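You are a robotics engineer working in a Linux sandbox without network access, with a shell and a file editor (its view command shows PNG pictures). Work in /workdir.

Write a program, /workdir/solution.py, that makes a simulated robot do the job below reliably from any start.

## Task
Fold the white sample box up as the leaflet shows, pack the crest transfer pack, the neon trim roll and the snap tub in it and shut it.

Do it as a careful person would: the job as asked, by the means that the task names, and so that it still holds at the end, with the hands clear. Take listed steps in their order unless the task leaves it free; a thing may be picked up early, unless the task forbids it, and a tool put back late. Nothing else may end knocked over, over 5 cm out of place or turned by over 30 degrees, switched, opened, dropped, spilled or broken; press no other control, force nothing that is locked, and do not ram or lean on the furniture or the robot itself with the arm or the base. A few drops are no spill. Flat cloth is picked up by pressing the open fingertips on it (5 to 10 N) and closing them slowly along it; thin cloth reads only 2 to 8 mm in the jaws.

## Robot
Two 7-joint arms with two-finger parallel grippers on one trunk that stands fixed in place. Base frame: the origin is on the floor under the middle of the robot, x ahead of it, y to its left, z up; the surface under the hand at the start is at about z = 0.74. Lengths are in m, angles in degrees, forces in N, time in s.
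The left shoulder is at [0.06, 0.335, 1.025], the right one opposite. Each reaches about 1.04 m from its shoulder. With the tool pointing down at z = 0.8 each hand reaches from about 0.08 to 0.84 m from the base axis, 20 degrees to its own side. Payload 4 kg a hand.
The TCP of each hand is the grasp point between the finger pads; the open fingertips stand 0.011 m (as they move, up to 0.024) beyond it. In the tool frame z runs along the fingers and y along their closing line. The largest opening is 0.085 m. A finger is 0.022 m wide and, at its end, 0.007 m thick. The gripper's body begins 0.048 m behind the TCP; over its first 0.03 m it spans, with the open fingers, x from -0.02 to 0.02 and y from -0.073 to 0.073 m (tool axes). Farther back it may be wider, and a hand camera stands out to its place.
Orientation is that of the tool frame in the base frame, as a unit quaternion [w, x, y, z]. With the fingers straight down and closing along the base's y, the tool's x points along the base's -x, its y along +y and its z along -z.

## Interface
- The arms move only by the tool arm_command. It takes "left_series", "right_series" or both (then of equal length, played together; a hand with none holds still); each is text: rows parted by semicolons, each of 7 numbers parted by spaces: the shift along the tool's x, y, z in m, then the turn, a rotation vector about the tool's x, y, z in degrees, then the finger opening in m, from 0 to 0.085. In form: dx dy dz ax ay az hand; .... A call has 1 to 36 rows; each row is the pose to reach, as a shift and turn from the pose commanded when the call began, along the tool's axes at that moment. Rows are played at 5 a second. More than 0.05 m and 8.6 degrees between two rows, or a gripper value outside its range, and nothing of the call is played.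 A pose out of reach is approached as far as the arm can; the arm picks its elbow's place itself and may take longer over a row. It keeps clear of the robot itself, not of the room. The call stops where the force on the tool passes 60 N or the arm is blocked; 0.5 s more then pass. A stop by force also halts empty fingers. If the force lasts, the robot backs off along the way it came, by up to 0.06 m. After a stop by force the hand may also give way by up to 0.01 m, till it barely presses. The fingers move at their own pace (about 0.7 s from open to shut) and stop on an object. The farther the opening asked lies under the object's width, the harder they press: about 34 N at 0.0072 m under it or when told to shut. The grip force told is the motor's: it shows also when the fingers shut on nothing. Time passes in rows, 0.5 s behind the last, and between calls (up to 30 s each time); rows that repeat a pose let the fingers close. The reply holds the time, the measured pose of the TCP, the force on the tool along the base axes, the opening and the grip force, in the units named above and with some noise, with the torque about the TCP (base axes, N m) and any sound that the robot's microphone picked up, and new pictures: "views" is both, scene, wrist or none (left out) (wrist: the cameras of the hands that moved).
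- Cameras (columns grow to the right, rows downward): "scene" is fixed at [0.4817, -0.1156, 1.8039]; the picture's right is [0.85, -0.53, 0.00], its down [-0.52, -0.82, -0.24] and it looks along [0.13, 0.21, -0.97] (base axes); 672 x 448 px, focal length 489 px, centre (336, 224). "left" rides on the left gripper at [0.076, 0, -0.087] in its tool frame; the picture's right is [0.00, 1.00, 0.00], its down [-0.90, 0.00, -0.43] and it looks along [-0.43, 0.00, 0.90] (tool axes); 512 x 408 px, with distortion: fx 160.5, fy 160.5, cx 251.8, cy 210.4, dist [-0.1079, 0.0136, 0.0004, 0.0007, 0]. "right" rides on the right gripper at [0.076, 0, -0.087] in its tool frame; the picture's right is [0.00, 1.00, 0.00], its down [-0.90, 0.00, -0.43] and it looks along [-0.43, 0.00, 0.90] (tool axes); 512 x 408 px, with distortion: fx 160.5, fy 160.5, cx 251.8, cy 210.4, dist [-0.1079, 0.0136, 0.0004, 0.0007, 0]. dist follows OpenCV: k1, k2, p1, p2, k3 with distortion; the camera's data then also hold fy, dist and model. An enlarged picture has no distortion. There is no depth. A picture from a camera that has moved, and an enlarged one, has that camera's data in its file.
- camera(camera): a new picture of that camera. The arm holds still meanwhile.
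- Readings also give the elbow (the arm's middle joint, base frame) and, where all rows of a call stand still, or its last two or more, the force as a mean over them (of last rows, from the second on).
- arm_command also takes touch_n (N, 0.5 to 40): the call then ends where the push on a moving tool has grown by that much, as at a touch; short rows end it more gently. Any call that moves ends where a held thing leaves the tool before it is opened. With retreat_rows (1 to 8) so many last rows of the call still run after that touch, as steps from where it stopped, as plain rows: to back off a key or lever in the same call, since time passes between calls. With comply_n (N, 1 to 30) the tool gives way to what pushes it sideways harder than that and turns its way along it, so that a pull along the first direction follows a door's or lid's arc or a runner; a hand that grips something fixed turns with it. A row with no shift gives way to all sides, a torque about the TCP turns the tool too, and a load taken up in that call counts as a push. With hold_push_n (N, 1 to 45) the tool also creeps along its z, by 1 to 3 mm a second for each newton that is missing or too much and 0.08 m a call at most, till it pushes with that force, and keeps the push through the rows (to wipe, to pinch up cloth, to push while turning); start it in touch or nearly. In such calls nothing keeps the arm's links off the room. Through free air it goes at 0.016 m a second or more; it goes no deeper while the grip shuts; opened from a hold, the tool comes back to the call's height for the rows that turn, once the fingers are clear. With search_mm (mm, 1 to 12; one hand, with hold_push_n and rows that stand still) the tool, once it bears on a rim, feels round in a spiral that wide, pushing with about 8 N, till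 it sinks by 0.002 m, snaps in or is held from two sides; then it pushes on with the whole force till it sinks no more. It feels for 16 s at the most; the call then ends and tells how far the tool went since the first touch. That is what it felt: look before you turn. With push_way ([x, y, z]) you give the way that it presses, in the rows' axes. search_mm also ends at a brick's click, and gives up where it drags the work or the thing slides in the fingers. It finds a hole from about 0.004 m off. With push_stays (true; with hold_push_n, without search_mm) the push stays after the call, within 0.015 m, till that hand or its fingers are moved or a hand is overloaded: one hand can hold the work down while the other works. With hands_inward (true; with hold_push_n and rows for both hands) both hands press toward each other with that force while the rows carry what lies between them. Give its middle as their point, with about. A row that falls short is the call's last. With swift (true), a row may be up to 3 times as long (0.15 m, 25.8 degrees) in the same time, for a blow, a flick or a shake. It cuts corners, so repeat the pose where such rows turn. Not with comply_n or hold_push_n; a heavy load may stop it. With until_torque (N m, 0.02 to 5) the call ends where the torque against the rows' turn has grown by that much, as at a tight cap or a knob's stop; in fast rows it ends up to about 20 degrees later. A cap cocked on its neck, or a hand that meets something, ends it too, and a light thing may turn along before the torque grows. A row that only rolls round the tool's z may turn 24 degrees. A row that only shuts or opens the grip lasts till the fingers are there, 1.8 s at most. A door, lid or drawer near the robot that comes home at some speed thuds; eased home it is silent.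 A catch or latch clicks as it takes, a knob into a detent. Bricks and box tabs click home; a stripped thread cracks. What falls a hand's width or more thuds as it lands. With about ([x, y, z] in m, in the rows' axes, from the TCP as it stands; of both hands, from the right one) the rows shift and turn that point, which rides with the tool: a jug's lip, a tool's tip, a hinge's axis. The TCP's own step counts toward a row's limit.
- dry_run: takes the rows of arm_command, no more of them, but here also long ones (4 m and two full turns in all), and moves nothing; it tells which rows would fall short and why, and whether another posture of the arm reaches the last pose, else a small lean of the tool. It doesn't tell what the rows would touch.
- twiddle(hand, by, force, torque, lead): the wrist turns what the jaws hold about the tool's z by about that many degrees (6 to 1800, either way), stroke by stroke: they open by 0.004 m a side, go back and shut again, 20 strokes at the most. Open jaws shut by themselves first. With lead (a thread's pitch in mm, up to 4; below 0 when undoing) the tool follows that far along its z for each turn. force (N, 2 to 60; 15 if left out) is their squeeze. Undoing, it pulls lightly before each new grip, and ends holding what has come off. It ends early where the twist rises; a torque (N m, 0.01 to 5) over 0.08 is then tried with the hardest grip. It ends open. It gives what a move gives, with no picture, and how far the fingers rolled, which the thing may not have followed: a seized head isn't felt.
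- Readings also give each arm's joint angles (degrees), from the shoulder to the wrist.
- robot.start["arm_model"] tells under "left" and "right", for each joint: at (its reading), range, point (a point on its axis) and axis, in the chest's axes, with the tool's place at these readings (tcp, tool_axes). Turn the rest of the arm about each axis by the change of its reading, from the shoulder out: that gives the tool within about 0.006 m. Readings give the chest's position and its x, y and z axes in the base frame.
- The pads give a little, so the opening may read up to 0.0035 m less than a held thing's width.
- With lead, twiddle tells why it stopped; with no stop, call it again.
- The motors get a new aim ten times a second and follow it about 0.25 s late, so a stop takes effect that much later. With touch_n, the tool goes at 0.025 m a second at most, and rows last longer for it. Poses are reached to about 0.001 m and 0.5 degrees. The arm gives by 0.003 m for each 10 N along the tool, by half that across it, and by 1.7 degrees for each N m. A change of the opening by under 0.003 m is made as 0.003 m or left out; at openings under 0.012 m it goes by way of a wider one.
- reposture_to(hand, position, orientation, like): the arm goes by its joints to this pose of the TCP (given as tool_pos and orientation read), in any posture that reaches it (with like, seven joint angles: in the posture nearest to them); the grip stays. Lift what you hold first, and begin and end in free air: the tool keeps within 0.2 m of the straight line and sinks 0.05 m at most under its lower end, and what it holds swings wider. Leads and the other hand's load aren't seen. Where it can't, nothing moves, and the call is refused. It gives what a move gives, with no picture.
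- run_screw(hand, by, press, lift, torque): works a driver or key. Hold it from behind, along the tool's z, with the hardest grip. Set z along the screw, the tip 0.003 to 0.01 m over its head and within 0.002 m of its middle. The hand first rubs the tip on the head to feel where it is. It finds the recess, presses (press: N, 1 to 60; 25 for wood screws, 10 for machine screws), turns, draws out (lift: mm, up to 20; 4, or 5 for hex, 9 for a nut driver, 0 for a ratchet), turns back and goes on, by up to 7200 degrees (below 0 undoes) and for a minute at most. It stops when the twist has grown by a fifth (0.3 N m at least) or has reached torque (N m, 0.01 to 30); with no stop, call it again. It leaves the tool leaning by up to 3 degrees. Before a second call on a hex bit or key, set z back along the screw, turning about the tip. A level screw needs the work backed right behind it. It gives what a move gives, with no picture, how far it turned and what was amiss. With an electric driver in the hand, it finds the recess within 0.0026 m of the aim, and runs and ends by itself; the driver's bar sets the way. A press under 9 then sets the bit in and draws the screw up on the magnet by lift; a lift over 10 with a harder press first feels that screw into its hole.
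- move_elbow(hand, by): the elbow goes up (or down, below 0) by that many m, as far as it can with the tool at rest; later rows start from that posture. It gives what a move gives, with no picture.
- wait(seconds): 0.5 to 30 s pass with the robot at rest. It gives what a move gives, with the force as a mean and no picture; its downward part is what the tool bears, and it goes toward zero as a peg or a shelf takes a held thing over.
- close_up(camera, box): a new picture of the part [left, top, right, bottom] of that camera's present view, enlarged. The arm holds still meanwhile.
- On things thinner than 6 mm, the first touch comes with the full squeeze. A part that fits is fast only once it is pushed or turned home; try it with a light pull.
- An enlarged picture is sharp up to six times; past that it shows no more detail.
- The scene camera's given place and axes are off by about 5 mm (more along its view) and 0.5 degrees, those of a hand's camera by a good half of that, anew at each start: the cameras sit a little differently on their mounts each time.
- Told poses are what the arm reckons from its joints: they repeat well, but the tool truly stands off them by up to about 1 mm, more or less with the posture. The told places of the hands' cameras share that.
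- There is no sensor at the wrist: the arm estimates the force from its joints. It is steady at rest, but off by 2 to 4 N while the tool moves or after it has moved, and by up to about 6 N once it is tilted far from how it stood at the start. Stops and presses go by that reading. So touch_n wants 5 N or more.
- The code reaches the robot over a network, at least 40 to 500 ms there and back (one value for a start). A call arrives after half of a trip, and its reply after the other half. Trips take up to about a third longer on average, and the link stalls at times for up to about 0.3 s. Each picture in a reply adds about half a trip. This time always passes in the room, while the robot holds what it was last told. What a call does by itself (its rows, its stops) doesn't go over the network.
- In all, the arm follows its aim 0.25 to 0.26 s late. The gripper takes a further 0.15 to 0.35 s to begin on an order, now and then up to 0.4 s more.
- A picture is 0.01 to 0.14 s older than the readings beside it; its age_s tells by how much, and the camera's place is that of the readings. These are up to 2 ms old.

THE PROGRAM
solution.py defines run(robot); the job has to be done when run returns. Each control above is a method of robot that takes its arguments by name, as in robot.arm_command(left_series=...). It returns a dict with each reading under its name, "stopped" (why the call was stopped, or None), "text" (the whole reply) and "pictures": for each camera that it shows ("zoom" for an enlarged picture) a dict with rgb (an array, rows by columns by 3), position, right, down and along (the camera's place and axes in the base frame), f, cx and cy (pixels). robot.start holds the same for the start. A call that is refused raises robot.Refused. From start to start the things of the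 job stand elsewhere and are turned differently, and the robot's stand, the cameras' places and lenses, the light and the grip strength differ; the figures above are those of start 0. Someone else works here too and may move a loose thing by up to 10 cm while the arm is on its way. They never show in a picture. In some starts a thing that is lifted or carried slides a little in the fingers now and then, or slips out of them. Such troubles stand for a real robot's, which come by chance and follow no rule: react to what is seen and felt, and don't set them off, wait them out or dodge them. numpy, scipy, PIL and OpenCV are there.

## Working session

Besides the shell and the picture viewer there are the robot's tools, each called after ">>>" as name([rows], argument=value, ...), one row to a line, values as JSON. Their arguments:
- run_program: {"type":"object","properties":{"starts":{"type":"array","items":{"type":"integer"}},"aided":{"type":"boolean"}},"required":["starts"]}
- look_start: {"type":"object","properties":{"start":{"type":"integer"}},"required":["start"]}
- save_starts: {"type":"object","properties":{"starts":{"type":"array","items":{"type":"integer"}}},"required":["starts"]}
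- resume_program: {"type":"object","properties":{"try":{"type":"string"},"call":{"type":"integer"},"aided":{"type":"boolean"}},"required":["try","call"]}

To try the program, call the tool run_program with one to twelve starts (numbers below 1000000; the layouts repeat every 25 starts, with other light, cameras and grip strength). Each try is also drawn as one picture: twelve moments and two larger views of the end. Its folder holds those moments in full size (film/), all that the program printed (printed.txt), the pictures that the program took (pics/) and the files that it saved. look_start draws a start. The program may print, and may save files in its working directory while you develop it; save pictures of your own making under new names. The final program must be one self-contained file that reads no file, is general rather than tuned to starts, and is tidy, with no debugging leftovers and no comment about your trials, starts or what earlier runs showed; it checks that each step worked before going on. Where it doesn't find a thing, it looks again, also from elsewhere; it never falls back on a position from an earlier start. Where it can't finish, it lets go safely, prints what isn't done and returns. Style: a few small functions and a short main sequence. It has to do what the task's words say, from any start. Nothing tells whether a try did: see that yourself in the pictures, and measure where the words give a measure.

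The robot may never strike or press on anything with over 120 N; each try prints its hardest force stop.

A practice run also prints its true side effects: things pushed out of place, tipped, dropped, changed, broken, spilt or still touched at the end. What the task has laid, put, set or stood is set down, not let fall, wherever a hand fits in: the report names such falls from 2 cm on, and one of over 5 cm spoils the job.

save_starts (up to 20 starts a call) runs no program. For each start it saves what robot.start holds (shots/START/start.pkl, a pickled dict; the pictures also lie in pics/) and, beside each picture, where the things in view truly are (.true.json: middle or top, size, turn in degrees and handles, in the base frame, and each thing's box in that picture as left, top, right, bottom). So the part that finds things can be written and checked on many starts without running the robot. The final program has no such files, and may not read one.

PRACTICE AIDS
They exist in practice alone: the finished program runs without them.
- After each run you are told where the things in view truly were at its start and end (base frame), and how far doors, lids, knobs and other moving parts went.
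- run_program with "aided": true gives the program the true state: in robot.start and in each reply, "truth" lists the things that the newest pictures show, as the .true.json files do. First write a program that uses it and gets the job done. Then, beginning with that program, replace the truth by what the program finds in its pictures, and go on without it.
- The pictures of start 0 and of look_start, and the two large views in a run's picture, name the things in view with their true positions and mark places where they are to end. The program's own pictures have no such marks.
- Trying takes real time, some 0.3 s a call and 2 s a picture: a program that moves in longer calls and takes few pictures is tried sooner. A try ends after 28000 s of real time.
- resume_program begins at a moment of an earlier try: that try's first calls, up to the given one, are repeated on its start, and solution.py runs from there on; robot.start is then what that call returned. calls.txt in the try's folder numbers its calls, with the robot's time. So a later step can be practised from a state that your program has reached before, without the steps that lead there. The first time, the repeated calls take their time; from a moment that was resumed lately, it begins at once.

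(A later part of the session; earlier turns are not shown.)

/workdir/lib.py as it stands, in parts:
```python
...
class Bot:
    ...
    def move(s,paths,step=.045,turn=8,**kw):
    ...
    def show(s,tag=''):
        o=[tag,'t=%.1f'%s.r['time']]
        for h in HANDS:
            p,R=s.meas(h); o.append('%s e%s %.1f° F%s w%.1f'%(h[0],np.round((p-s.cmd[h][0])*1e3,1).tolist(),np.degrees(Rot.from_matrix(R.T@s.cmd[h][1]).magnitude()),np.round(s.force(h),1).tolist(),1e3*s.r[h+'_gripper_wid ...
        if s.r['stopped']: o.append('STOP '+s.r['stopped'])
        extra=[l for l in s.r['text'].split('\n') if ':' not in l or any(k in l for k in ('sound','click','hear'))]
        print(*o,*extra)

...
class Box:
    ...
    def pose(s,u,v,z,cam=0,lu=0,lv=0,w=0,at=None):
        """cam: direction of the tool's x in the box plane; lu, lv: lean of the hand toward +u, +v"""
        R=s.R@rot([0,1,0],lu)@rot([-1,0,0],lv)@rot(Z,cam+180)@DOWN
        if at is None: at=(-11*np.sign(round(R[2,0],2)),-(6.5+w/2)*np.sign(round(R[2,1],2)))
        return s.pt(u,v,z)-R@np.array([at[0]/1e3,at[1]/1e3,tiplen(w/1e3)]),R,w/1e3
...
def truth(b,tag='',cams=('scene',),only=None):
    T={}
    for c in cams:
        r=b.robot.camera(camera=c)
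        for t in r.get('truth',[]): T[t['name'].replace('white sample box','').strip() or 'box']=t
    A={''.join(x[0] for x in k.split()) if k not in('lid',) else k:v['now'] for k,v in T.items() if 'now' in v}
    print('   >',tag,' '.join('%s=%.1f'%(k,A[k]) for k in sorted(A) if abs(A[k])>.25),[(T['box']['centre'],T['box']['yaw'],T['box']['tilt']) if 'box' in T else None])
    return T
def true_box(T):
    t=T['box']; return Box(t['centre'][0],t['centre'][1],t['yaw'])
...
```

>>> resume_program(try="runs/007_start13", call=12, aided=true)

```text
start 13: the program ran to its end; ended at 73 s after 29 calls; force stops 0; side effects: sample box is still touched; picture: runs/010_start13/film.png
truly, at the start (base frame, m): white sample box middle [0.614, -0.073, 0.741], turned 20.0 degrees; crest transfer pack middle [0.612, 0.337, 0.751], turned 166.0 degrees; white sample box inside top [0.614, -0.071, 0.743], turned 20.0 degrees; neon trim roll middle [0.753, -0.322, 0.752], turned 47.0 degrees; snap tub middle [0.895, -0.268, 0.755], turned -104.0 degrees; white sample box left front ear middle [0.548, -0.212, 0.741], turned to -0.0 degrees (shut 90.0, open 0.0); white sample box inner wall middle [0.67, -0.223, 0.741], turned to 0.0 degrees (shut 90.0, open 0.0); white sample box wall top middle [0.66, -0.198, 0.741], turned to -0.0 degrees (shut 90.0, open 0.0); white sample box front wall middle [0.651, -0.172, 0.741], turned to -0.0 degrees (shut 90.0, open 0.0); white sample box lid middle [0.543, 0.121, 0.741], turned to -0.0 degrees (shut 90.0, open 0.0); white sample box lid flap middle [0.51, 0.211, 0.741], turned to 0.0 degrees (shut 90.0, open 0.0); white sample box left lid wing middle [0.448, 0.089, 0.741], turned to 0.0 degrees (shut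 90.0, open 0.0); white sample box left side middle [0.511, -0.111, 0.741], turned to 0.0 degrees (shut 90.0, open 0.0); white sample box right lid wing middle [0.636, 0.158, 0.741], turned to 0.0 degrees (shut 90.0, open 0.0); white sample box back wall middle [0.578, 0.026, 0.741], turned to -0.0 degrees (shut 90.0, open 0.0); white sample box left back ear middle [0.474, -0.012, 0.741], turned to 0.0 degrees (shut 90.0, open 0.0)
truly, at the end (base frame, m): white sample box middle [0.571, -0.058, 0.741], turned 4.0 degrees; crest transfer pack middle [0.612, 0.337, 0.751], turned 166.0 degrees; white sample box inside top [0.571, -0.056, 0.743], turned 4.0 degrees; neon trim roll middle [0.753, -0.322, 0.752], turned 47.0 degrees; snap tub middle [0.895, -0.268, 0.755], turned -104.0 degrees; white sample box back wall middle [0.563, 0.048, 0.742], turned to 0.0 degrees (shut 90.0, open 0.0); white sample box left side middle [0.461, -0.066, 0.742], turned to 0.0 degrees (shut 90.0, open 0.0); white sample box right side middle [0.681, -0.049, 0.741], turned to 0.0 degrees (shut 90.0, open 0.0); white sample box front wall middle [0.579, -0.163, 0.742], turned to 0.0 degrees (shut 90.0, open 0.0); white sample box left back ear middle [0.453, 0.039, 0.742], turned to 0.0 degrees (shut 90.0, open 0.0); white sample box right back ear middle [0.673, 0.056, 0.742], turned to 0.0 degrees (shut 90.0, open 0.0); white sample box right front ear middle [0.689, -0.156, 0.742], turned to 0.0 degrees (shut 90.0, open 0.0); white sample box wall top middle [0.581, -0.19, 0.742], turned to 0.0 degrees (shut 90.0, open 0.0); white sample box left front ear middle [0.469, -0.173, 0.742], turned to 0.0 degrees (shut 90.0, open 0.0); white sample box lid middle [0.555, 0.148,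 0.742], turned to -0.0 degrees (shut 90.0, open 0.0); white sample box inner wall middle [0.583, -0.217, 0.742], turned to -0.0 degrees (shut 90.0, open 0.0)
truly, parts that move: white sample box left front ear turns from 90 (shut) to 0 (open) degrees: -0 at the start, -0 to -0 on the way, 0 at the end; white sample box inner wall turns from 90 (shut) to 0 (open) degrees: 0 at the start, 0 to 0 on the way, -0 at the end; white sample box wall top turns from 90 (shut) to 0 (open) degrees: -0 at the start, -0 to -0 on the way, 0 at the end; white sample box front wall turns from 90 (shut) to 0 (open) degrees: -0 at the start, -0 to -0 on the way, 0 at the end; white sample box lid turns from 90 (shut) to 0 (open) degrees: -0 at the start, -0 to -0 on the way, -0 at the end; white sample box lid flap turns from 90 (shut) to 0 (open) degrees: 0 at the start, 0 to 0 on the way, 0 at the end; white sample box left lid wing turns from 90 (shut) to 0 (open) degrees: 0 at the start, 0 to 0 on the way, 0 at the end; white sample box left side turns from 90 (shut) to 0 (open) degrees: 0 at the start, 0 to 0 on the way, 0 at the end
   > dragged  [([0.571, -0.055, 0.742], 6.0, 0)]
hold t=37.3 l e[1.1, -2.5, 10.7] 0.7° F[-2.3, 2.9, 16.9] w0.0 r e[-0.5, 0.2, -0.1] 0.1° F[-1.1, 0.9, 0.3] w0.0
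beside t=40.8 l e[1.2, -2.6, 10.6] 0.7° F[-2.5, 3.1, 17.7] w0.0 r e[-0.1, 0.7, 2.2] 0.5° F[-1.1, 1.1, 5.1] w0.0
push t=42.5 l e[1.2, -2.6, 10.6] 0.6° F[-2.6, 3.1, 17.9] w0.0 r e[3.3, 1.1, 2.6] 0.9° F[7.9, 2.5, 1.0] w0.0
A12 t=44.1 l e[0.9, -3.0, 10.6] 0.7° F[-2.9, 2.9, 17.9] w0.0 r e[3.0, 0.1, -0.8] 0.7° F[7.3, 2.8, -2.6] w0.0
   >  rs=8.6 [([0.572, -0.057, 0.741], 5.0, 0)]
A20 t=45.8 l e[0.7, -3.2, 10.5] 0.7° F[-2.7, 2.7, 17.8] w0.0 r e[-0.5, 0.9, -0.1] 0.4° F[-0.3, -0.8, -0.5] w0.0
   >   [([0.572, -0.057, 0.741], 5.0, 0)]
off t=47.5 l e[0.8, -3.2, 10.5] 0.7° F[-2.6, 2.5, 17.6] w0.0 r e[-1.5, 0.6, -0.2] 0.4° F[-1.4, -0.6, 1.1] w0.0
   >   [([0.572, -0.057, 0.741], 5.0, 0)]
beside t=49.5 l e[0.8, -3.2, 10.5] 0.7° F[-1.6, 1.7, 17.1] w0.0 r e[-0.6, 1.0, 2.5] 0.3° F[-0.8, 1.3, 5.6] w39.9
push t=51.1 l e[0.8, -3.2, 10.5] 0.8° F[-1.7, 1.7, 17.3] w0.0 r e[2.6, 0.7, 2.5] 0.6° F[5.6, 2.2, 3.1] w39.9
   >   [([0.572, -0.057, 0.741], 5.0, 0)]
roll t=53.0 l e[0.8, -3.3, 10.5] 0.7° F[-1.5, 1.6, 17.2] w0.0 r e[0.4, 0.6, 2.1] 0.4° F[2.6, 1.1, 2.8] w39.9
   >  rs=0.7 [([0.572, -0.057, 0.741], 5.0, 0)]
yaw t=54.9 l e[0.5, -3.3, 10.5] 0.7° F[-1.8, 1.7, 17.4] w0.0 r e[4.6, -0.3, 2.3] 0.9° F[7.1, 1.5, 1.7] w39.9
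   >  rs=0.6 [([0.572, -0.057, 0.741], 5.0, 0)]
arc20 t=56.7 l e[0.5, -3.4, 10.5] 0.7° F[-2.0, 1.7, 17.5] w0.0 r e[2.6, -0.7, -1.8] 0.8° F[6.5, 1.3, -3.9] w39.9
   >  rs=10.1 [([0.572, -0.057, 0.741], 5.0, 0)]
arc45 t=59.0 l e[0.2, -3.6, 10.6] 0.8° F[-2.0, 1.4, 17.0] w0.0 r e[-0.5, 0.2, 0.9] 0.4° F[1.5, 0.1, -0.1] w39.9
   >   [([0.571, -0.058, 0.741], 5.0, 0)]
arc90 t=61.6 l e[0.3, -3.6, 10.6] 0.8° F[-1.9, 1.4, 17.0] w0.0 r e[-0.6, -0.1, 0.7] 0.3° F[0.9, 0.7, -0.1] w39.9
   >   [([0.571, -0.058, 0.741], 5.0, 0)]
arc110 t=63.4 l e[0.3, -3.7, 10.6] 0.8° F[-1.9, 1.3, 17.0] w0.0 r e[-0.7, 0.8, 0.6] 0.3° F[0.1, 1.5, 1.3] w39.9
   >   [([0.571, -0.058, 0.741], 5.0, 0)]
off t=66.2 l e[0.4, -3.7, 10.6] 0.8° F[-1.7, 1.3, 16.9] w0.0 r e[-0.6, 0.2, 0.2] 0.4° F[-0.2, 1.7, -0.8] w39.9
   >   [([0.571, -0.058, 0.741], 4.0, 0)]
   > later  [([0.571, -0.058, 0.741], 4.0, 0)]
```

```bash
cd /workdir; head -11 $(ls -d runs/* | tail -1)/printed.txt | cut -c1-240
```

```text
   > dragged  [([0.571, -0.055, 0.742], 6.0, 0)]
hold t=37.3 l e[1.1, -2.5, 10.7] 0.7° F[-2.3, 2.9, 16.9] w0.0 r e[-0.5, 0.2, -0.1] 0.1° F[-1.1, 0.9, 0.3] w0.0
beside t=40.8 l e[1.2, -2.6, 10.6] 0.7° F[-2.5, 3.1, 17.7] w0.0 r e[-0.1, 0.7, 2.2] 0.5° F[-1.1, 1.1, 5.1] w0.0
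push t=42.5 l e[1.2, -2.6, 10.6] 0.6° F[-2.6, 3.1, 17.9] w0.0 r e[3.3, 1.1, 2.6] 0.9° F[7.9, 2.5, 1.0] w0.0
A12 t=44.1 l e[0.9, -3.0, 10.6] 0.7° F[-2.9, 2.9, 17.9] w0.0 r e[3.0, 0.1, -0.8] 0.7° F[7.3, 2.8, -2.6] w0.0
   >  rs=8.6 [([0.572, -0.057, 0.741], 5.0, 0)]
A20 t=45.8 l e[0.7, -3.2, 10.5] 0.7° F[-2.7, 2.7, 17.8] w0.0 r e[-0.5, 0.9, -0.1] 0.4° F[-0.3, -0.8, -0.5] w0.0
   >   [([0.572, -0.057, 0.741], 5.0, 0)]
off t=47.5 l e[0.8, -3.2, 10.5] 0.7° F[-2.6, 2.5, 17.6] w0.0 r e[-1.5, 0.6, -0.2] 0.4° F[-1.4, -0.6, 1.1] w0.0
   >   [([0.572, -0.057, 0.741], 5.0, 0)]
beside t=49.5 l e[0.8, -3.2, 10.5] 0.7° F[-1.6, 1.7, 17.1] w0.0 r e[-0.6, 1.0, 2.5] 0.3° F[-0.8, 1.3, 5.6] w39.9
```

```bash
cd /workdir; cat > solution.py <<'E'
import os,sys
sys.path.insert(0,'/workdir')
from lib import *
def run(robot):
    b=Bot(robot)
    T=truth(b,'dragged'); B=true_box(T)
    H=dict(cam=0,lv=30)
    b.move({'left':[B.pose(10,30,60,**H),B.pose(10,30,8,**H),B.pose(10,30,-12,**H),B.pose(10,30,-12,**H)]}); b.show('hold')
    P=dict(cam=0,at=(11,0))
    def arc(a,pre,d=0):
        t=np.radians(a); r=48.5-pre
        return B.pose(-(86.5+r*np.cos(t)+1.5*np.sin(t)),-30,1.5+r*np.sin(t)-1.5*np.cos(t)-d,**P)
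    b.move({'right':[B.pose(-145,-30,80,**P),B.pose(-145,-30,10,**P),B.pose(-145,-30,-12,**P),B.pose(-145,-30,-12,**P)]}); b.show('beside')
    b.move({'right':[arc(0,6,12)]*2},step=.004); b.show('push')
    a0=0
    for a in (8,16,24,35,50,70,90,105):
        b.move({'right':[arc(x,6,12 if x<80 else 6) for x in list(np.linspace(a0,a,4)[1:])+[a]]}); b.show('a%d'%a); truth(b); a0=a
    b.move({'right':[B.pose(-140,-30,35,**P)]*2},step=.015); b.show('off'); truth(b)
    robot.wait(seconds=5); truth(b,'later')
E
```

```text
(no output)
```

>>> resume_program(try="runs/007_start13", call=12, aided=true)

```text
start 13: the program ran to its end; ended at 65 s after 24 calls; force stops 0; side effects: sample box is still touched; picture: runs/011_start13/film.png
truly, at the start (base frame, m): white sample box middle [0.614, -0.073, 0.741], turned 20.0 degrees; crest transfer pack middle [0.612, 0.337, 0.751], turned 166.0 degrees; white sample box inside top [0.614, -0.071, 0.743], turned 20.0 degrees; neon trim roll middle [0.753, -0.322, 0.752], turned 47.0 degrees; snap tub middle [0.895, -0.268, 0.755], turned -104.0 degrees; white sample box left front ear middle [0.548, -0.212, 0.741], turned to -0.0 degrees (shut 90.0, open 0.0); white sample box inner wall middle [0.67, -0.223, 0.741], turned to 0.0 degrees (shut 90.0, open 0.0); white sample box wall top middle [0.66, -0.198, 0.741], turned to -0.0 degrees (shut 90.0, open 0.0); white sample box front wall middle [0.651, -0.172, 0.741], turned to -0.0 degrees (shut 90.0, open 0.0); white sample box lid middle [0.543, 0.121, 0.741], turned to -0.0 degrees (shut 90.0, open 0.0); white sample box lid flap middle [0.51, 0.211, 0.741], turned to 0.0 degrees (shut 90.0, open 0.0); white sample box left lid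 wing middle [0.448, 0.089, 0.741], turned to 0.0 degrees (shut 90.0, open 0.0); white sample box left side middle [0.511, -0.111, 0.741], turned to 0.0 degrees (shut 90.0, open 0.0); white sample box right lid wing middle [0.636, 0.158, 0.741], turned to 0.0 degrees (shut 90.0, open 0.0); white sample box back wall middle [0.578, 0.026, 0.741], turned to -0.0 degrees (shut 90.0, open 0.0); white sample box left back ear middle [0.474, -0.012, 0.741], turned to 0.0 degrees (shut 90.0, open 0.0)
truly, at the end (base frame, m): white sample box middle [0.581, -0.056, 0.741], turned 7.0 degrees; crest transfer pack middle [0.612, 0.337, 0.751], turned 166.0 degrees; white sample box inside top [0.581, -0.054, 0.743], turned 7.0 degrees; neon trim roll middle [0.753, -0.322, 0.752], turned 47.0 degrees; snap tub middle [0.895, -0.268, 0.755], turned -104.0 degrees; white sample box back wall middle [0.568, 0.049, 0.742], turned to 0.0 degrees (shut 90.0, open 0.0); white sample box left side middle [0.478, -0.069, 0.758], turned to 44.3 degrees (shut 90.0, open 0.0); white sample box left front ear middle [0.492, -0.175, 0.758], turned to 0.0 degrees (shut 90.0, open 0.0); white sample box right side middle [0.691, -0.042, 0.742], turned to 0.0 degrees (shut 90.0, open 0.0); white sample box right back ear middle [0.678, 0.063, 0.742], turned to 0.0 degrees (shut 90.0, open 0.0); white sample box left back ear middle [0.465, 0.036, 0.758], turned to 0.0 degrees (shut 90.0, open 0.0); white sample box front wall middle [0.594, -0.161, 0.742], turned to 0.0 degrees (shut 90.0, open 0.0); white sample box wall top middle [0.598, -0.188, 0.742], turned to 0.0 degrees (shut 90.0, open 0.0); white sample box lid middle [0.555, 0.149, 0.742], turned to -0.0 degrees (shut 90.0, open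 0.0); white sample box right front ear middle [0.704, -0.148, 0.742], turned to 0.0 degrees (shut 90.0, open 0.0); white sample box inner wall middle [0.601, -0.215, 0.742], turned to -0.0 degrees (shut 90.0, open 0.0)
truly, parts that move: white sample box left front ear turns from 90 (shut) to 0 (open) degrees: -0 at the start, -0 to -0 on the way, 0 at the end; white sample box inner wall turns from 90 (shut) to 0 (open) degrees: 0 at the start, 0 to 0 on the way, -0 at the end; white sample box wall top turns from 90 (shut) to 0 (open) degrees: -0 at the start, -0 to -0 on the way, 0 at the end; white sample box front wall turns from 90 (shut) to 0 (open) degrees: -0 at the start, -0 to -0 on the way, 0 at the end; white sample box lid turns from 90 (shut) to 0 (open) degrees: -0 at the start, -0 to -0 on the way, -0 at the end; white sample box lid flap turns from 90 (shut) to 0 (open) degrees: 0 at the start, 0 to 0 on the way, 0 at the end; white sample box left lid wing turns from 90 (shut) to 0 (open) degrees: 0 at the start, 0 to 0 on the way, 0 at the end; white sample box left side turns from 90 (shut) to 0 (open) degrees: 0 at the start, 0 to 88.1 on the way, 44.3 at the end
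   > dragged  [([0.571, -0.055, 0.742], 6.0, 0)]
hold t=37.3 l e[1.5, -1.7, 12.5] 0.7° F[-2.5, 3.9, 20.5] w0.0 r e[-0.4, 0.3, -0.1] 0.1° F[-1.7, 1.2, 1.0] w0.0
beside t=39.6 l e[1.5, -1.8, 12.5] 0.7° F[-2.3, 3.8, 20.6] w0.0 r e[-0.4, 0.5, -0.5] 0.2° F[0.9, 1.7, 1.7] w0.0
push t=41.4 l e[1.6, -1.8, 12.5] 0.7° F[-1.9, 3.7, 20.4] w0.0 r e[-4.0, -0.3, 0.0] 0.4° F[-8.2, 0.2, 1.4] w0.0
a8 t=42.9 l e[2.0, -1.9, 12.5] 0.8° F[-1.5, 3.4, 20.3] w0.0 r e[-3.6, -0.4, -2.1] 0.4° F[-5.1, -0.6, -2.9] w0.0
   >  ls=3.9 [([0.573, -0.057, 0.741], 6.0, 0)]
a16 t=44.8 l e[2.5, -2.0, 12.4] 0.9° F[-0.9, 3.0, 19.7] w0.0 r e[-3.5, 0.0, -2.0] 0.4° F[-5.9, -0.7, -2.9] w0.0
   >  ls=4.3 [([0.574, -0.057, 0.741], 6.0, 0)]
a24 t=46.7 l e[3.4, -2.2, 12.5] 1.0° F[0.0, 2.3, 19.4] w0.0 r e[-3.8, -0.8, -2.4] 0.6° F[-5.8, -0.9, -4.8] w0.0
   >  ls=10.2 [([0.575, -0.057, 0.741], 6.0, 0)]
a35 t=48.6 l e[3.9, -2.3, 12.4] 1.1° F[1.0, 1.8, 18.9] w0.0 r e[-5.2, -1.3, -3.5] 0.7° F[-7.2, -2.0, -3.9] w0.0
   >  ls=18.0 [([0.576, -0.057, 0.741], 6.0, 0)]
a50 t=50.5 l e[6.0, -1.7, 12.4] 1.3° F[3.1, 1.8, 17.9] w0.0 r e[-6.3, -1.5, -2.7] 0.9° F[-10.4, -2.1, -3.0] w0.0
   >  ls=29.7 [([0.578, -0.057, 0.741], 6.0, 0)]
a70 t=52.5 l e[7.9, -1.1, 12.8] 1.5° F[5.1, 2.0, 16.8] w0.0 r e[-7.1, -1.5, -0.1] 0.8° F[-13.0, -3.6, 4.7] w0.0
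   >  ls=46.2 [([0.581, -0.056, 0.741], 7.0, 0)]
a90 t=54.3 l e[8.0, -1.1, 12.8] 1.5° F[4.9, 2.0, 17.0] w0.0 r e[-2.9, 0.1, -1.0] 0.4° F[-6.5, -0.2, 1.4] w0.0
   >  ls=73.3 [([0.581, -0.056, 0.741], 7.0, 0)]
a105 t=56.2 l e[8.0, -1.1, 12.8] 1.5° F[4.9, 1.9, 17.0] w0.0 r e[-2.1, 0.4, -0.2] 0.3° F[-5.3, 0.1, 2.1] w0.0
   >  ls=88.1 [([0.581, -0.056, 0.741], 7.0, 0)]
off t=58.5 l e[7.9, -1.1, 12.8] 1.5° F[4.8, 2.0, 17.2] w0.0 r e[-0.6, -0.1, 0.0] 0.2° F[0.8, 1.4, -0.4] w0.0
   >  ls=44.3 [([0.581, -0.056, 0.741], 7.0, 0)]
   > later ls=44.3 [([0.581, -0.056, 0.741], 7.0, 0)]
```

```bash
cd /workdir
cat > solution.py <<'E'
import os,sys
sys.path.insert(0,'/workdir')
from lib import *
def run(robot):
    b=Bot(robot)
    H=dict(cam=0,lv=30)
    B=Box(.571,-.055,5.6)
    b.move({'left':[B.pose(0,25,60,**H),B.pose(0,25,8,**H),B.pose(0,25,-20,**H),B.pose(0,25,-20,**H)]}); b.show('hold')
    T=truth(b,'held'); B=true_box(T)
    P=dict(cam=0,at=(-11,0))
    def arc(a,pre,d=0):
        t=np.radians(a); r=48.5-pre
        return 86.5+r*np.cos(t)+1.5*np.sin(t),1.5+r*np.sin(t)-1.5*np.cos(t)-d
    # C: finger 2 is the one toward -v (tool +y)
    def C(u,z,yaw,roll): return B.pose(u,-45,z,cam=yaw,lv=-roll,w=40,at=(-11,26.5))
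    b.move({'right':[C(150,60,10,0)]*3+[C(150,10,10,0)]+[C(150,-5,10,0)]*2}); b.show('beside')
    b.move({'right':[C(135+9.2-8,-6,10,0)]*2},step=.004); b.show('push'); truth(b)
    b.move({'right':[C(135+9.2-8,-6,10,r) for r in (3,5,7,7)]}); b.show('roll'); truth(b)
    b.move({'right':[C(135+k*9.2-8,-6,10*k,7) for k in (.5,0,-.3,-.3)]}); b.show('yaw'); truth(b)
    for aa in ((8,12,16,20,20),(25,30,35,40,45,45),(50,55,60,65,70,80,90,90)):
        b.move({'right':[C(*arc(a,8 if a<50 else 6,9 if a<95 else 4),-3,7) for a in aa]}); b.show('arc%d'%aa[-1]); truth(b)
    b.move({'right':[C(140,40,0,8)]*2},step=.015); b.show('off'); truth(b)
E
```

```text
(no output)
```

>>> resume_program(try="runs/007_start13", call=12, aided=true)

```text
start 13: the program ran to its end; ended at 56 s after 17 calls; force stops 0; side effects: sample box is still touched; picture: runs/012_start13/film.png
truly, at the start (base frame, m): white sample box middle [0.614, -0.073, 0.741], turned 20.0 degrees; crest transfer pack middle [0.612, 0.337, 0.751], turned 166.0 degrees; white sample box inside top [0.614, -0.071, 0.743], turned 20.0 degrees; neon trim roll middle [0.753, -0.322, 0.752], turned 47.0 degrees; snap tub middle [0.895, -0.268, 0.755], turned -104.0 degrees; white sample box left front ear middle [0.548, -0.212, 0.741], turned to -0.0 degrees (shut 90.0, open 0.0); white sample box inner wall middle [0.67, -0.223, 0.741], turned to 0.0 degrees (shut 90.0, open 0.0); white sample box wall top middle [0.66, -0.198, 0.741], turned to -0.0 degrees (shut 90.0, open 0.0); white sample box front wall middle [0.651, -0.172, 0.741], turned to -0.0 degrees (shut 90.0, open 0.0); white sample box lid middle [0.543, 0.121, 0.741], turned to -0.0 degrees (shut 90.0, open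 0.0); white sample box lid flap middle [0.51, 0.211, 0.741], turned to 0.0 degrees (shut 90.0, open 0.0); white sample box left lid wing middle [0.448, 0.089, 0.741], turned to 0.0 degrees (shut 90.0, open 0.0); white sample box left side middle [0.511, -0.111, 0.741], turned to 0.0 degrees (shut 90.0, open 0.0); white sample box right lid wing middle [0.636, 0.158, 0.741], turned to 0.0 degrees (shut 90.0, open 0.0); white sample box back wall middle [0.578, 0.026, 0.741], turned to -0.0 degrees (shut 90.0, open 0.0); white sample box left back ear middle [0.474, -0.012, 0.741], turned to 0.0 degrees (shut 90.0, open 0.0)
truly, at the end (base frame, m): white sample box middle [0.573, -0.058, 0.741], turned 5.0 degrees; crest transfer pack middle [0.612, 0.337, 0.751], turned 166.0 degrees; white sample box inside top [0.573, -0.056, 0.743], turned 5.0 degrees; neon trim roll middle [0.753, -0.322, 0.752], turned 47.0 degrees; snap tub middle [0.895, -0.268, 0.755], turned -104.0 degrees; white sample box right side middle [0.677, -0.049, 0.758], turned to 43.0 degrees (shut 90.0, open 0.0); white sample box back wall middle [0.564, 0.048, 0.742], turned to 0.0 degrees (shut 90.0, open 0.0); white sample box right front ear middle [0.686, -0.156, 0.758], turned to 0.0 degrees (shut 90.0, open 0.0); white sample box left side middle [0.463, -0.068, 0.742], turned to 0.0 degrees (shut 90.0, open 0.0); white sample box right back ear middle [0.667, 0.056, 0.758], turned to 0.0 degrees (shut 90.0, open 0.0); white sample box left back ear middle [0.454, 0.037, 0.742], turned to 0.0 degrees (shut 90.0, open 0.0); white sample box front wall middle [0.582, -0.163, 0.742], turned to 0.0 degrees (shut 90.0, open 0.0); white sample box wall top middle [0.585, -0.19, 0.742],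 turned to 0.0 degrees (shut 90.0, open 0.0); white sample box lid middle [0.555, 0.148, 0.742], turned to -0.0 degrees (shut 90.0, open 0.0); white sample box left front ear middle [0.473, -0.175, 0.742], turned to 0.0 degrees (shut 90.0, open 0.0); white sample box inner wall middle [0.587, -0.217, 0.742], turned to -0.0 degrees (shut 90.0, open 0.0)
truly, parts that move: white sample box left front ear turns from 90 (shut) to 0 (open) degrees: -0 at the start, -0 to -0 on the way, 0 at the end; white sample box inner wall turns from 90 (shut) to 0 (open) degrees: 0 at the start, 0 to 0 on the way, -0 at the end; white sample box wall top turns from 90 (shut) to 0 (open) degrees: -0 at the start, -0 to -0 on the way, 0 at the end; white sample box front wall turns from 90 (shut) to 0 (open) degrees: -0 at the start, -0 to -0 on the way, 0 at the end; white sample box lid turns from 90 (shut) to 0 (open) degrees: -0 at the start, -0 to -0 on the way, -0 at the end; white sample box lid flap turns from 90 (shut) to 0 (open) degrees: 0 at the start, 0 to 0 on the way, 0 at the end; white sample box left lid wing turns from 90 (shut) to 0 (open) degrees: 0 at the start, 0 to 0 on the way, 0 at the end; white sample box left side turns from 90 (shut) to 0 (open) degrees: 0 at the start, 0 to 0 on the way, 0 at the end
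hold t=36.9 l e[1.1, -2.1, 20.2] 1.3° F[-6.6, 7.1, 34.8] w0.0 r e[-0.7, 0.2, 0.1] 0.0° F[0.5, -0.2, -1.2] w0.0
   > held  [([0.573, -0.057, 0.741], 6.0, 0)]
beside t=40.7 l e[1.4, -2.3, 20.2] 1.3° F[-5.9, 6.6, 34.6] w0.0 r e[-0.5, 1.6, 4.4] 0.2° F[-2.6, 0.7, 7.9] w39.9
push t=42.4 l e[1.5, -2.4, 20.2] 1.3° F[-6.0, 6.6, 34.9] w0.0 r e[6.1, 1.5, 5.8] 1.3° F[11.2, 3.6, 3.0] w39.9
   >   [([0.573, -0.057, 0.741], 6.0, 0)]
roll t=44.3 l e[1.5, -2.5, 20.2] 1.3° F[-6.0, 6.5, 34.8] w0.0 r e[5.9, 1.6, 5.3] 1.2° F[10.1, 4.4, 2.0] w39.9
   >  rs=6.6 [([0.573, -0.057, 0.741], 5.0, 0)]
yaw t=46.2 l e[1.4, -2.7, 20.1] 1.3° F[-6.0, 6.0, 34.8] w0.0 r e[8.0, 0.5, 5.5] 1.6° F[14.1, 4.4, 2.5] w39.6
   >  rs=6.4 [([0.573, -0.057, 0.741], 5.0, 0)]
arc20 t=48.3 l e[1.3, -3.0, 20.1] 1.3° F[-6.2, 5.9, 34.9] w0.0 r e[6.1, -0.2, 1.0] 1.3° F[11.7, 1.4, -3.7] w39.9
   >  rs=14.3 [([0.573, -0.058, 0.741], 5.0, 0)]
arc45 t=50.6 l e[1.2, -3.1, 20.1] 1.3° F[-5.9, 5.5, 34.6] w0.0 r e[5.9, -0.6, 4.5] 1.3° F[10.0, 1.9, 0.5] w39.9
   >  rs=39.4 [([0.573, -0.058, 0.741], 5.0, 0)]
arc90 t=53.3 l e[1.2, -3.2, 20.1] 1.3° F[-5.7, 5.3, 34.5] w0.0 r e[1.0, -0.0, 0.7] 0.5° F[4.4, 0.9, 0.2] w39.9
   >  rs=87.0 [([0.573, -0.058, 0.741], 5.0, 0)]
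off t=55.4 l e[1.0, -3.5, 20.0] 1.4° F[-5.8, 5.2, 34.3] w0.0 r e[-0.5, 0.4, 0.3] 0.4° F[-0.5, 0.6, -0.8] w39.9
   >  rs=43.0 [([0.573, -0.058, 0.741], 5.0, 0)]
```

```bash
cd /workdir
cat > solution.py <<'E'
import os,sys
sys.path.insert(0,'/workdir')
from lib import *
def run(robot):
    b=Bot(robot,'012')
    B=Box(.573,-.058,5)
    def C(u,z): return B.pose(u,-25,z,cam=0,lv=-7,w=40,at=(-11,0))
    def arc(a,r=38):
        t=np.radians(a)
        return C(86.5+r*np.cos(t)+1.5*np.sin(t),1.5+r*np.sin(t)-1.5*np.cos(t))
    for top,dwell in ((110,0),(125,0),(125,5),(140,0),(150,0)):
        aa=list(range(70,top+1,10))+[top]*3
        b.move({'right':[arc(a) for a in aa]}); b.show('arc%d'%top); truth(b)
        if dwell: robot.wait(seconds=dwell)
        b.move({'right':[arc(a) for a in aa[::-1][3:]]+[C(125,38)]*2}); truth(b,'rest')
E
```

```text
(no output)
```

>>> resume_program(try="runs/012_start13", call=29, aided=true)

```text
start 13: the program ran to its end; ended at 92 s after 21 calls; force stops 0; side effects: sample box is still touched; picture: runs/013_start13/film.png
truly, at the start (base frame, m): white sample box middle [0.614, -0.073, 0.741], turned 20.0 degrees; crest transfer pack middle [0.612, 0.337, 0.751], turned 166.0 degrees; white sample box inside top [0.614, -0.071, 0.743], turned 20.0 degrees; neon trim roll middle [0.753, -0.322, 0.752], turned 47.0 degrees; snap tub middle [0.895, -0.268, 0.755], turned -104.0 degrees; white sample box left front ear middle [0.548, -0.212, 0.741], turned to -0.0 degrees (shut 90.0, open 0.0); white sample box inner wall middle [0.67, -0.223, 0.741], turned to 0.0 degrees (shut 90.0, open 0.0); white sample box wall top middle [0.66, -0.198, 0.741], turned to -0.0 degrees (shut 90.0, open 0.0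); white sample box front wall middle [0.651, -0.172, 0.741], turned to -0.0 degrees (shut 90.0, open 0.0); white sample box lid middle [0.543, 0.121, 0.741], turned to -0.0 degrees (shut 90.0, open 0.0); white sample box lid flap middle [0.51, 0.211, 0.741], turned to 0.0 degrees (shut 90.0, open 0.0); white sample box left lid wing middle [0.448, 0.089, 0.741], turned to 0.0 degrees (shut 90.0, open 0.0); white sample box left side middle [0.511, -0.111, 0.741], turned to 0.0 degrees (shut 90.0, open 0.0); white sample box right lid wing middle [0.636, 0.158, 0.741], turned to 0.0 degrees (shut 90.0, open 0.0); white sample box back wall middle [0.578, 0.026, 0.741], turned to -0.0 degrees (shut 90.0, open 0.0); white sample box left back ear middle [0.474, -0.012, 0.741], turned to 0.0 degrees (shut 90.0, open 0.0)
truly, at the end (base frame, m): white sample box middle [0.574, -0.058, 0.741], turned 5.0 degrees; crest transfer pack middle [0.612, 0.337, 0.751], turned 166.0 degrees; white sample box inside top [0.574, -0.057, 0.743], turned 5.0 degrees; neon trim roll middle [0.753, -0.322, 0.752], turned 47.0 degrees; snap tub middle [0.895, -0.268, 0.755], turned -104.0 degrees; white sample box right side middle [0.679, -0.05, 0.757], turned to 41.0 degrees (shut 90.0, open 0.0); white sample box back wall middle [0.565, 0.047, 0.742], turned to 0.0 degrees (shut 90.0, open 0.0); white sample box right front ear middle [0.687, -0.157, 0.757], turned to 0.0 degrees (shut 90.0, open 0.0); white sample box left side middle [0.464, -0.068, 0.742], turned to 0.0 degrees (shut 90.0, open 0.0); white sample box right back ear middle [0.67, 0.055, 0.757], turned to 0.0 degrees (shut 90.0, open 0.0); white sample box left back ear middle [0.455, 0.037, 0.742], turned to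 0.0 degrees (shut 90.0, open 0.0); white sample box front wall middle [0.583, -0.164, 0.742], turned to 0.0 degrees (shut 90.0, open 0.0); white sample box wall top middle [0.585, -0.191, 0.742], turned to 0.0 degrees (shut 90.0, open 0.0); white sample box lid middle [0.557, 0.147, 0.742], turned to -0.0 degrees (shut 90.0, open 0.0); white sample box left front ear middle [0.473, -0.175, 0.742], turned to 0.0 degrees (shut 90.0, open 0.0); white sample box inner wall middle [0.588, -0.218, 0.742], turned to -0.0 degrees (shut 90.0, open 0.0)
truly, parts that move: white sample box left front ear turns from 90 (shut) to 0 (open) degrees: -0 at the start, -0 to -0 on the way, 0 at the end; white sample box inner wall turns from 90 (shut) to 0 (open) degrees: 0 at the start, 0 to 0 on the way, -0 at the end; white sample box wall top turns from 90 (shut) to 0 (open) degrees: -0 at the start, -0 to -0 on the way, 0 at the end; white sample box front wall turns from 90 (shut) to 0 (open) degrees: -0 at the start, -0 to -0 on the way, 0 at the end; white sample box lid turns from 90 (shut) to 0 (open) degrees: -0 at the start, -0 to -0 on the way, -0 at the end; white sample box lid flap turns from 90 (shut) to 0 (open) degrees: 0 at the start, 0 to 0 on the way, 0 at the end; white sample box left lid wing turns from 90 (shut) to 0 (open) degrees: 0 at the start, 0 to 0 on the way, 0 at the end; white sample box left side turns from 90 (shut) to 0 (open) degrees: 0 at the start, 0 to 0 on the way, 0 at the end
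arc110 t=58.2 l e[1.4, -3.5, 20.2] 1.4° F[-5.4, 5.0, 34.1] w0.0 r e[-0.5, 0.4, 0.6] 0.4° F[1.6, 0.8, 1.1] w39.9
   >  rs=42.2 [([0.573, -0.058, 0.741], 5.0, 0)]
   > rest rs=42.2 [([0.573, -0.058, 0.741], 5.0, 0)]
arc125 t=63.8 l e[1.6, -3.7, 20.2] 1.4° F[-5.0, 4.7, 33.9] w0.0 r e[-0.6, 0.5, 0.3] 0.4° F[0.6, 0.6, 2.3] w39.9
   >  rs=42.2 [([0.573, -0.058, 0.741], 5.0, 0)]
   > rest rs=42.2 [([0.573, -0.058, 0.741], 5.0, 0)]
arc125 t=69.5 l e[2.1, -3.5, 20.2] 1.4° F[-4.6, 4.3, 33.6] w0.0 r e[-0.4, 0.6, 0.9] 0.4° F[-0.2, -0.3, -0.5] w39.9
   >  rs=42.2 [([0.574, -0.058, 0.741], 5.0, 0)]
   > rest rs=42.2 [([0.574, -0.058, 0.741], 5.0, 0)]
arc140 t=81.2 l e[2.5, -3.7, 20.2] 1.4° F[-4.0, 3.9, 33.3] w0.0 r e[-0.4, 0.1, 0.1] 0.4° F[1.2, 0.3, -0.2] w39.9
   >  rs=41.6 [([0.574, -0.058, 0.741], 5.0, 0)]
   > rest rs=41.6 [([0.574, -0.058, 0.741], 5.0, 0)]
arc150 t=87.8 l e[2.3, -4.1, 20.0] 1.4° F[-3.6, 3.7, 33.1] w0.0 r e[-1.2, 0.6, 0.6] 0.4° F[1.5, 1.6, 1.3] w39.9
   >  rs=41.0 [([0.574, -0.058, 0.741], 5.0, 0)]
   > rest rs=41.0 [([0.574, -0.058, 0.741], 5.0, 0)]
```

```bash
cd /workdir; cat > solution.py <<'E'
import os,sys
sys.path.insert(0,'/workdir')
from lib import *
def run(robot):
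    b=Bot(robot,'012')
    B=Box(.573,-.058,5)
    def C(u,z): return B.pose(u,-25,z,cam=0,lv=-7,w=40,at=(-11,0))
    def arc(a,r=38):
        t=np.radians(a)
        if a<=90: return C(86.5+47*np.cos(t)+1.5*np.sin(t),1.5+47*np.sin(t)-1.5*np.cos(t)-(47-r)*1)
        return C(86.5+r*np.cos(t)+1.5*np.sin(t),1.5+r*np.sin(t)-1.5*np.cos(t))
    b.move({'right':[C(140,24)]})
    for top,dwell in ((110,0),(125,0),(125,5),(140,0),(150,0)):
        aa=list(range(40,top+1,10))+[top]*3
        b.move({'right':[arc(a) for a in aa]}); b.show('arc%d'%top); truth(b)
        if dwell: robot.wait(seconds=dwell)
        b.move({'right':[arc(a) for a in aa[::-1][3:]]+[C(135,24)]*2}); truth(b,'rest')
E
```

```text
(no output)
```

>>> resume_program(try="runs/012_start13", call=29, aided=true)

```text
start 13: the program ran to its end; ended at 99 s after 22 calls; force stops 0; side effects: sample box is still touched; picture: runs/014_start13/film.png
truly, at the start (base frame, m): white sample box middle [0.614, -0.073, 0.741], turned 20.0 degrees; crest transfer pack middle [0.612, 0.337, 0.751], turned 166.0 degrees; white sample box inside top [0.614, -0.071, 0.743], turned 20.0 degrees; neon trim roll middle [0.753, -0.322, 0.752], turned 47.0 degrees; snap tub middle [0.895, -0.268, 0.755], turned -104.0 degrees; white sample box left front ear middle [0.548, -0.212, 0.741], turned to -0.0 degrees (shut 90.0, open 0.0); white sample box inner wall middle [0.67, -0.223, 0.741], turned to 0.0 degrees (shut 90.0, open 0.0); white sample box wall top middle [0.66, -0.198, 0.741], turned to -0.0 degrees (shut 90.0, open 0.0); white sample box front wall middle [0.651, -0.172, 0.741], turned to -0.0 degrees (shut 90.0, open 0.0); white sample box lid middle [0.543, 0.121, 0.741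], turned to -0.0 degrees (shut 90.0, open 0.0); white sample box lid flap middle [0.51, 0.211, 0.741], turned to 0.0 degrees (shut 90.0, open 0.0); white sample box left lid wing middle [0.448, 0.089, 0.741], turned to 0.0 degrees (shut 90.0, open 0.0); white sample box left side middle [0.511, -0.111, 0.741], turned to 0.0 degrees (shut 90.0, open 0.0); white sample box right lid wing middle [0.636, 0.158, 0.741], turned to 0.0 degrees (shut 90.0, open 0.0); white sample box back wall middle [0.578, 0.026, 0.741], turned to -0.0 degrees (shut 90.0, open 0.0); white sample box left back ear middle [0.474, -0.012, 0.741], turned to 0.0 degrees (shut 90.0, open 0.0)
truly, at the end (base frame, m): white sample box middle [0.574, -0.059, 0.741], turned 5.0 degrees; crest transfer pack middle [0.612, 0.337, 0.751], turned 166.0 degrees; white sample box inside top [0.574, -0.057, 0.743], turned 5.0 degrees; neon trim roll middle [0.753, -0.322, 0.752], turned 47.0 degrees; snap tub middle [0.895, -0.268, 0.755], turned -104.0 degrees; white sample box right side middle [0.664, -0.051, 0.765], turned to 80.8 degrees (shut 90.0, open 0.0); white sample box back wall middle [0.565, 0.047, 0.742], turned to 0.0 degrees (shut 90.0, open 0.0); white sample box right front ear middle [0.674, -0.158, 0.765], turned to -1.2 degrees (shut 90.0, open 0.0); white sample box left side middle [0.464, -0.068, 0.742], turned to 0.0 degrees (shut 90.0, open 0.0); white sample box right back ear middle [0.656, 0.054, 0.765], turned to -1.1 degrees (shut 90.0, open 0.0); white sample box left back ear middle [0.455, 0.037, 0.742], turned to 0.0 degrees (shut 90.0, open 0.0); white sample box front wall middle [0.583, -0.164, 0.741], turned to -0.0 degrees (shut 90.0, open 0.0); white sample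 box wall top middle [0.585, -0.191, 0.742], turned to 0.0 degrees (shut 90.0, open 0.0); white sample box lid middle [0.557, 0.147, 0.742], turned to -0.0 degrees (shut 90.0, open 0.0); white sample box left front ear middle [0.473, -0.175, 0.742], turned to 0.0 degrees (shut 90.0, open 0.0); white sample box inner wall middle [0.587, -0.218, 0.742], turned to -0.0 degrees (shut 90.0, open 0.0)
truly, parts that move: white sample box left front ear turns from 90 (shut) to 0 (open) degrees: -0 at the start, -0 to -0 on the way, 0 at the end; white sample box inner wall turns from 90 (shut) to 0 (open) degrees: 0 at the start, 0 to 0 on the way, -0 at the end; white sample box wall top turns from 90 (shut) to 0 (open) degrees: -0 at the start, -0 to -0 on the way, 0 at the end; white sample box front wall turns from 90 (shut) to 0 (open) degrees: -0 at the start, -0 to -0 on the way, -0 at the end; white sample box lid turns from 90 (shut) to 0 (open) degrees: -0 at the start, -0 to -0 on the way, -0 at the end; white sample box lid flap turns from 90 (shut) to 0 (open) degrees: 0 at the start, 0 to 0 on the way, 0 at the end; white sample box left lid wing turns from 90 (shut) to 0 (open) degrees: 0 at the start, 0 to 0 on the way, 0 at the end; white sample box left side turns from 90 (shut) to 0 (open) degrees: 0 at the start, 0 to 0 on the way, 0 at the end
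arc110 t=59.8 l e[1.4, -3.6, 20.2] 1.4° F[-5.5, 5.0, 34.1] w0.0 r e[0.1, 0.2, 0.6] 0.4° F[5.4, -0.4, -0.5] w39.9
   >  rs=109.3 [([0.573, -0.058, 0.741], 5.0, 0)]
   > rest rs=57.2 [([0.573, -0.058, 0.741], 5.0, 0)]
arc125 t=66.4 l e[1.7, -3.7, 20.2] 1.4° F[-5.0, 4.6, 33.9] w0.0 r e[1.2, 0.6, 1.6] 0.5° F[5.9, 0.4, 0.5] w39.9
   >  rs=123.0 [([0.573, -0.058, 0.741], 5.0, 0)]
   > rest rs=65.1 [([0.573, -0.058, 0.741], 5.0, 0)]
arc125 t=73.2 l e[2.0, -3.8, 20.1] 1.4° F[-4.6, 4.3, 33.8] w0.0 r e[1.2, 0.3, 1.7] 0.4° F[4.4, 1.4, 0.8] w39.9
   >  rs=123.1 [([0.574, -0.058, 0.741], 5.0, 0)]
   > rest rs=72.2 [([0.574, -0.058, 0.741], 5.0, 0)]
arc140 t=86.1 l e[2.3, -4.0, 20.1] 1.4° F[-4.1, 3.8, 33.4] w0.0 r e[2.1, 0.8, 3.1] 0.6° F[5.6, 0.3, 2.8] w39.9
   >  rbe=-2.4 rfe=-2.4 rs=135.7 [([0.574, -0.058, 0.741], 5.0, 0)]
   > rest rbe=-1.2 rfe=-1.2 rs=77.0 [([0.574, -0.058, 0.741], 5.0, 0)]
arc150 t=93.9 l e[2.4, -4.1, 20.1] 1.5° F[-3.8, 3.6, 33.2] w0.0 r e[4.2, 0.8, 6.3] 0.9° F[6.9, 1.6, 5.7] w39.9
   >  rbe=-11.6 rfe=-11.6 rs=140.3 [([0.574, -0.059, 0.741], 5.0, 0)]
   > rest rbe=-1.1 rfe=-1.2 rs=80.8 [([0.574, -0.059, 0.741], 5.0, 0)]
```

```bash
cd /workdir
cat > solution.py <<'E'
import os,sys
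sys.path.insert(0,'/workdir')
from lib import *
def run(robot):
    b=Bot(robot,'012')
    B=Box(.573,-.058,5)
    def C(u,z): return B.pose(u,-25,z,cam=0,lv=-7,w=40,at=(-11,0))
    def arc(a,r=38):
        t=np.radians(a)
        if a<=90: return C(86.5+47*np.cos(t)+1.5*np.sin(t),1.5+47*np.sin(t)-1.5*np.cos(t)-(47-r)*1)
        return C(86.5+r*np.cos(t)+1.5*np.sin(t),1.5+r*np.sin(t)-1.5*np.cos(t))
    b.move({'right':[C(140,24)]})
    for top,dwell in ((90,10),(90,30),(136,0),(136,3),(136,6),(136,12),(136,30)):
        aa=list(range(40,top,14))+[top]*2
        b.move({'right':[arc(a) for a in aa]}); 
        if dwell: robot.wait(seconds=dwell)
        truth(b,'held %d'%dwell)
        b.move({'right':[arc(a) for a in aa[::-1][2:]]+[C(135,24)]*2}); truth(b,'rest')
    robot.wait(seconds=20); truth(b,'later')
E
```

```text
(no output)
```

>>> resume_program(try="runs/012_start13", call=29, aided=true)

```text
start 13: the program ran to its end; ended at 211 s after 37 calls; force stops 0; side effects: sample box is still touched; picture: runs/015_start13/film.png
truly, at the start (base frame, m): white sample box middle [0.614, -0.073, 0.741], turned 20.0 degrees; crest transfer pack middle [0.612, 0.337, 0.751], turned 166.0 degrees; white sample box inside top [0.614, -0.071, 0.743], turned 20.0 degrees; neon trim roll middle [0.753, -0.322, 0.752], turned 47.0 degrees; snap tub middle [0.895, -0.268, 0.755], turned -104.0 degrees; white sample box left front ear middle [0.548, -0.212, 0.741], turned to -0.0 degrees (shut 90.0, open 0.0); white sample box inner wall middle [0.67, -0.223, 0.741], turned to 0.0 degrees (shut 90.0, open 0.0); white sample box wall top middle [0.66, -0.198, 0.741], turned to -0.0 degrees (shut 90.0, open 0.0); white sample box front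 wall middle [0.651, -0.172, 0.741], turned to -0.0 degrees (shut 90.0, open 0.0); white sample box lid middle [0.543, 0.121, 0.741], turned to -0.0 degrees (shut 90.0, open 0.0); white sample box lid flap middle [0.51, 0.211, 0.741], turned to 0.0 degrees (shut 90.0, open 0.0); white sample box left lid wing middle [0.448, 0.089, 0.741], turned to 0.0 degrees (shut 90.0, open 0.0); white sample box left side middle [0.511, -0.111, 0.741], turned to 0.0 degrees (shut 90.0, open 0.0); white sample box right lid wing middle [0.636, 0.158, 0.741], turned to 0.0 degrees (shut 90.0, open 0.0); white sample box back wall middle [0.578, 0.026, 0.741], turned to -0.0 degrees (shut 90.0, open 0.0); white sample box left back ear middle [0.474, -0.012, 0.741], turned to 0.0 degrees (shut 90.0, open 0.0)
truly, at the end (base frame, m): white sample box middle [0.575, -0.059, 0.741], turned 4.0 degrees; crest transfer pack middle [0.612, 0.337, 0.751], turned 166.0 degrees; white sample box inside top [0.575, -0.058, 0.743], turned 4.0 degrees; neon trim roll middle [0.753, -0.322, 0.752], turned 47.0 degrees; snap tub middle [0.895, -0.268, 0.755], turned -104.0 degrees; white sample box right side middle [0.665, -0.052, 0.765], turned to 80.0 degrees (shut 90.0, open 0.0); white sample box back wall middle [0.567, 0.046, 0.742], turned to 0.0 degrees (shut 90.0, open 0.0); white sample box right front ear middle [0.674, -0.159, 0.765], turned to -1.1 degrees (shut 90.0, open 0.0); white sample box left side middle [0.465, -0.068, 0.742], turned to 0.0 degrees (shut 90.0, open 0.0); white sample box right back ear middle [0.658, 0.053, 0.765], turned to -1.1 degrees (shut 90.0, open 0.0); white sample box left back ear middle [0.457, 0.037, 0.742], turned to 0.0 degrees (shut 90.0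, open 0.0); white sample box front wall middle [0.583, -0.165, 0.741], turned to -0.0 degrees (shut 90.0, open 0.0); white sample box wall top middle [0.585, -0.192, 0.742], turned to 0.0 degrees (shut 90.0, open 0.0); white sample box lid middle [0.559, 0.146, 0.742], turned to -0.0 degrees (shut 90.0, open 0.0); white sample box left front ear middle [0.473, -0.175, 0.742], turned to 0.0 degrees (shut 90.0, open 0.0); white sample box inner wall middle [0.587, -0.219, 0.742], turned to -0.0 degrees (shut 90.0, open 0.0)
truly, parts that move: white sample box left front ear turns from 90 (shut) to 0 (open) degrees: -0 at the start, -0 to -0 on the way, 0 at the end; white sample box inner wall turns from 90 (shut) to 0 (open) degrees: 0 at the start, 0 to 0 on the way, -0 at the end; white sample box wall top turns from 90 (shut) to 0 (open) degrees: -0 at the start, -0 to -0 on the way, 0 at the end; white sample box front wall turns from 90 (shut) to 0 (open) degrees: -0 at the start, -0 to -0 on the way, -0 at the end; white sample box lid turns from 90 (shut) to 0 (open) degrees: -0 at the start, -0 to -0 on the way, -0 at the end; white sample box lid flap turns from 90 (shut) to 0 (open) degrees: 0 at the start, 0 to 0 on the way, 0 at the end; white sample box left lid wing turns from 90 (shut) to 0 (open) degrees: 0 at the start, 0 to 0 on the way, 0 at the end; white sample box left side turns from 90 (shut) to 0 (open) degrees: 0 at the start, 0 to 0 on the way, 0 at the end
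   > held 10 rs=89.7 [([0.573, -0.058, 0.741], 5.0, 0)]
   > rest rs=51.8 [([0.573, -0.058, 0.741], 5.0, 0)]
   > held 30 rs=89.8 [([0.574, -0.059, 0.741], 5.0, 0)]
   > rest rs=52.0 [([0.574, -0.059, 0.741], 5.0, 0)]
   > held 0 rs=134.2 [([0.574, -0.059, 0.741], 5.0, 0)]
   > rest rs=69.8 [([0.574, -0.059, 0.741], 5.0, 0)]
   > held 3 rbe=-0.4 rfe=-0.4 rs=134.4 [([0.574, -0.059, 0.741], 5.0, 0)]
   > rest rbe=-0.4 rfe=-0.4 rs=78.1 [([0.574, -0.059, 0.741], 5.0, 0)]
   > held 6 rbe=-0.8 rfe=-0.8 rs=134.6 [([0.574, -0.059, 0.741], 5.0, 0)]
   > rest rbe=-0.8 rfe=-0.8 rs=79.8 [([0.574, -0.059, 0.741], 5.0, 0)]
   > held 12 rbe=-0.9 rfe=-1.0 rs=134.6 [([0.574, -0.059, 0.741], 5.0, 0)]
   > rest rbe=-0.9 rfe=-1.0 rs=80.0 [([0.574, -0.059, 0.741], 5.0, 0)]
   > held 30 rbe=-1.1 rfe=-1.1 rs=134.6 [([0.575, -0.059, 0.741], 4.0, 0)]
   > rest rbe=-1.1 rfe=-1.1 rs=80.0 [([0.575, -0.059, 0.741], 4.0, 0)]
   > later rbe=-1.1 rfe=-1.1 rs=80.0 [([0.575, -0.059, 0.741], 4.0, 0)]
```

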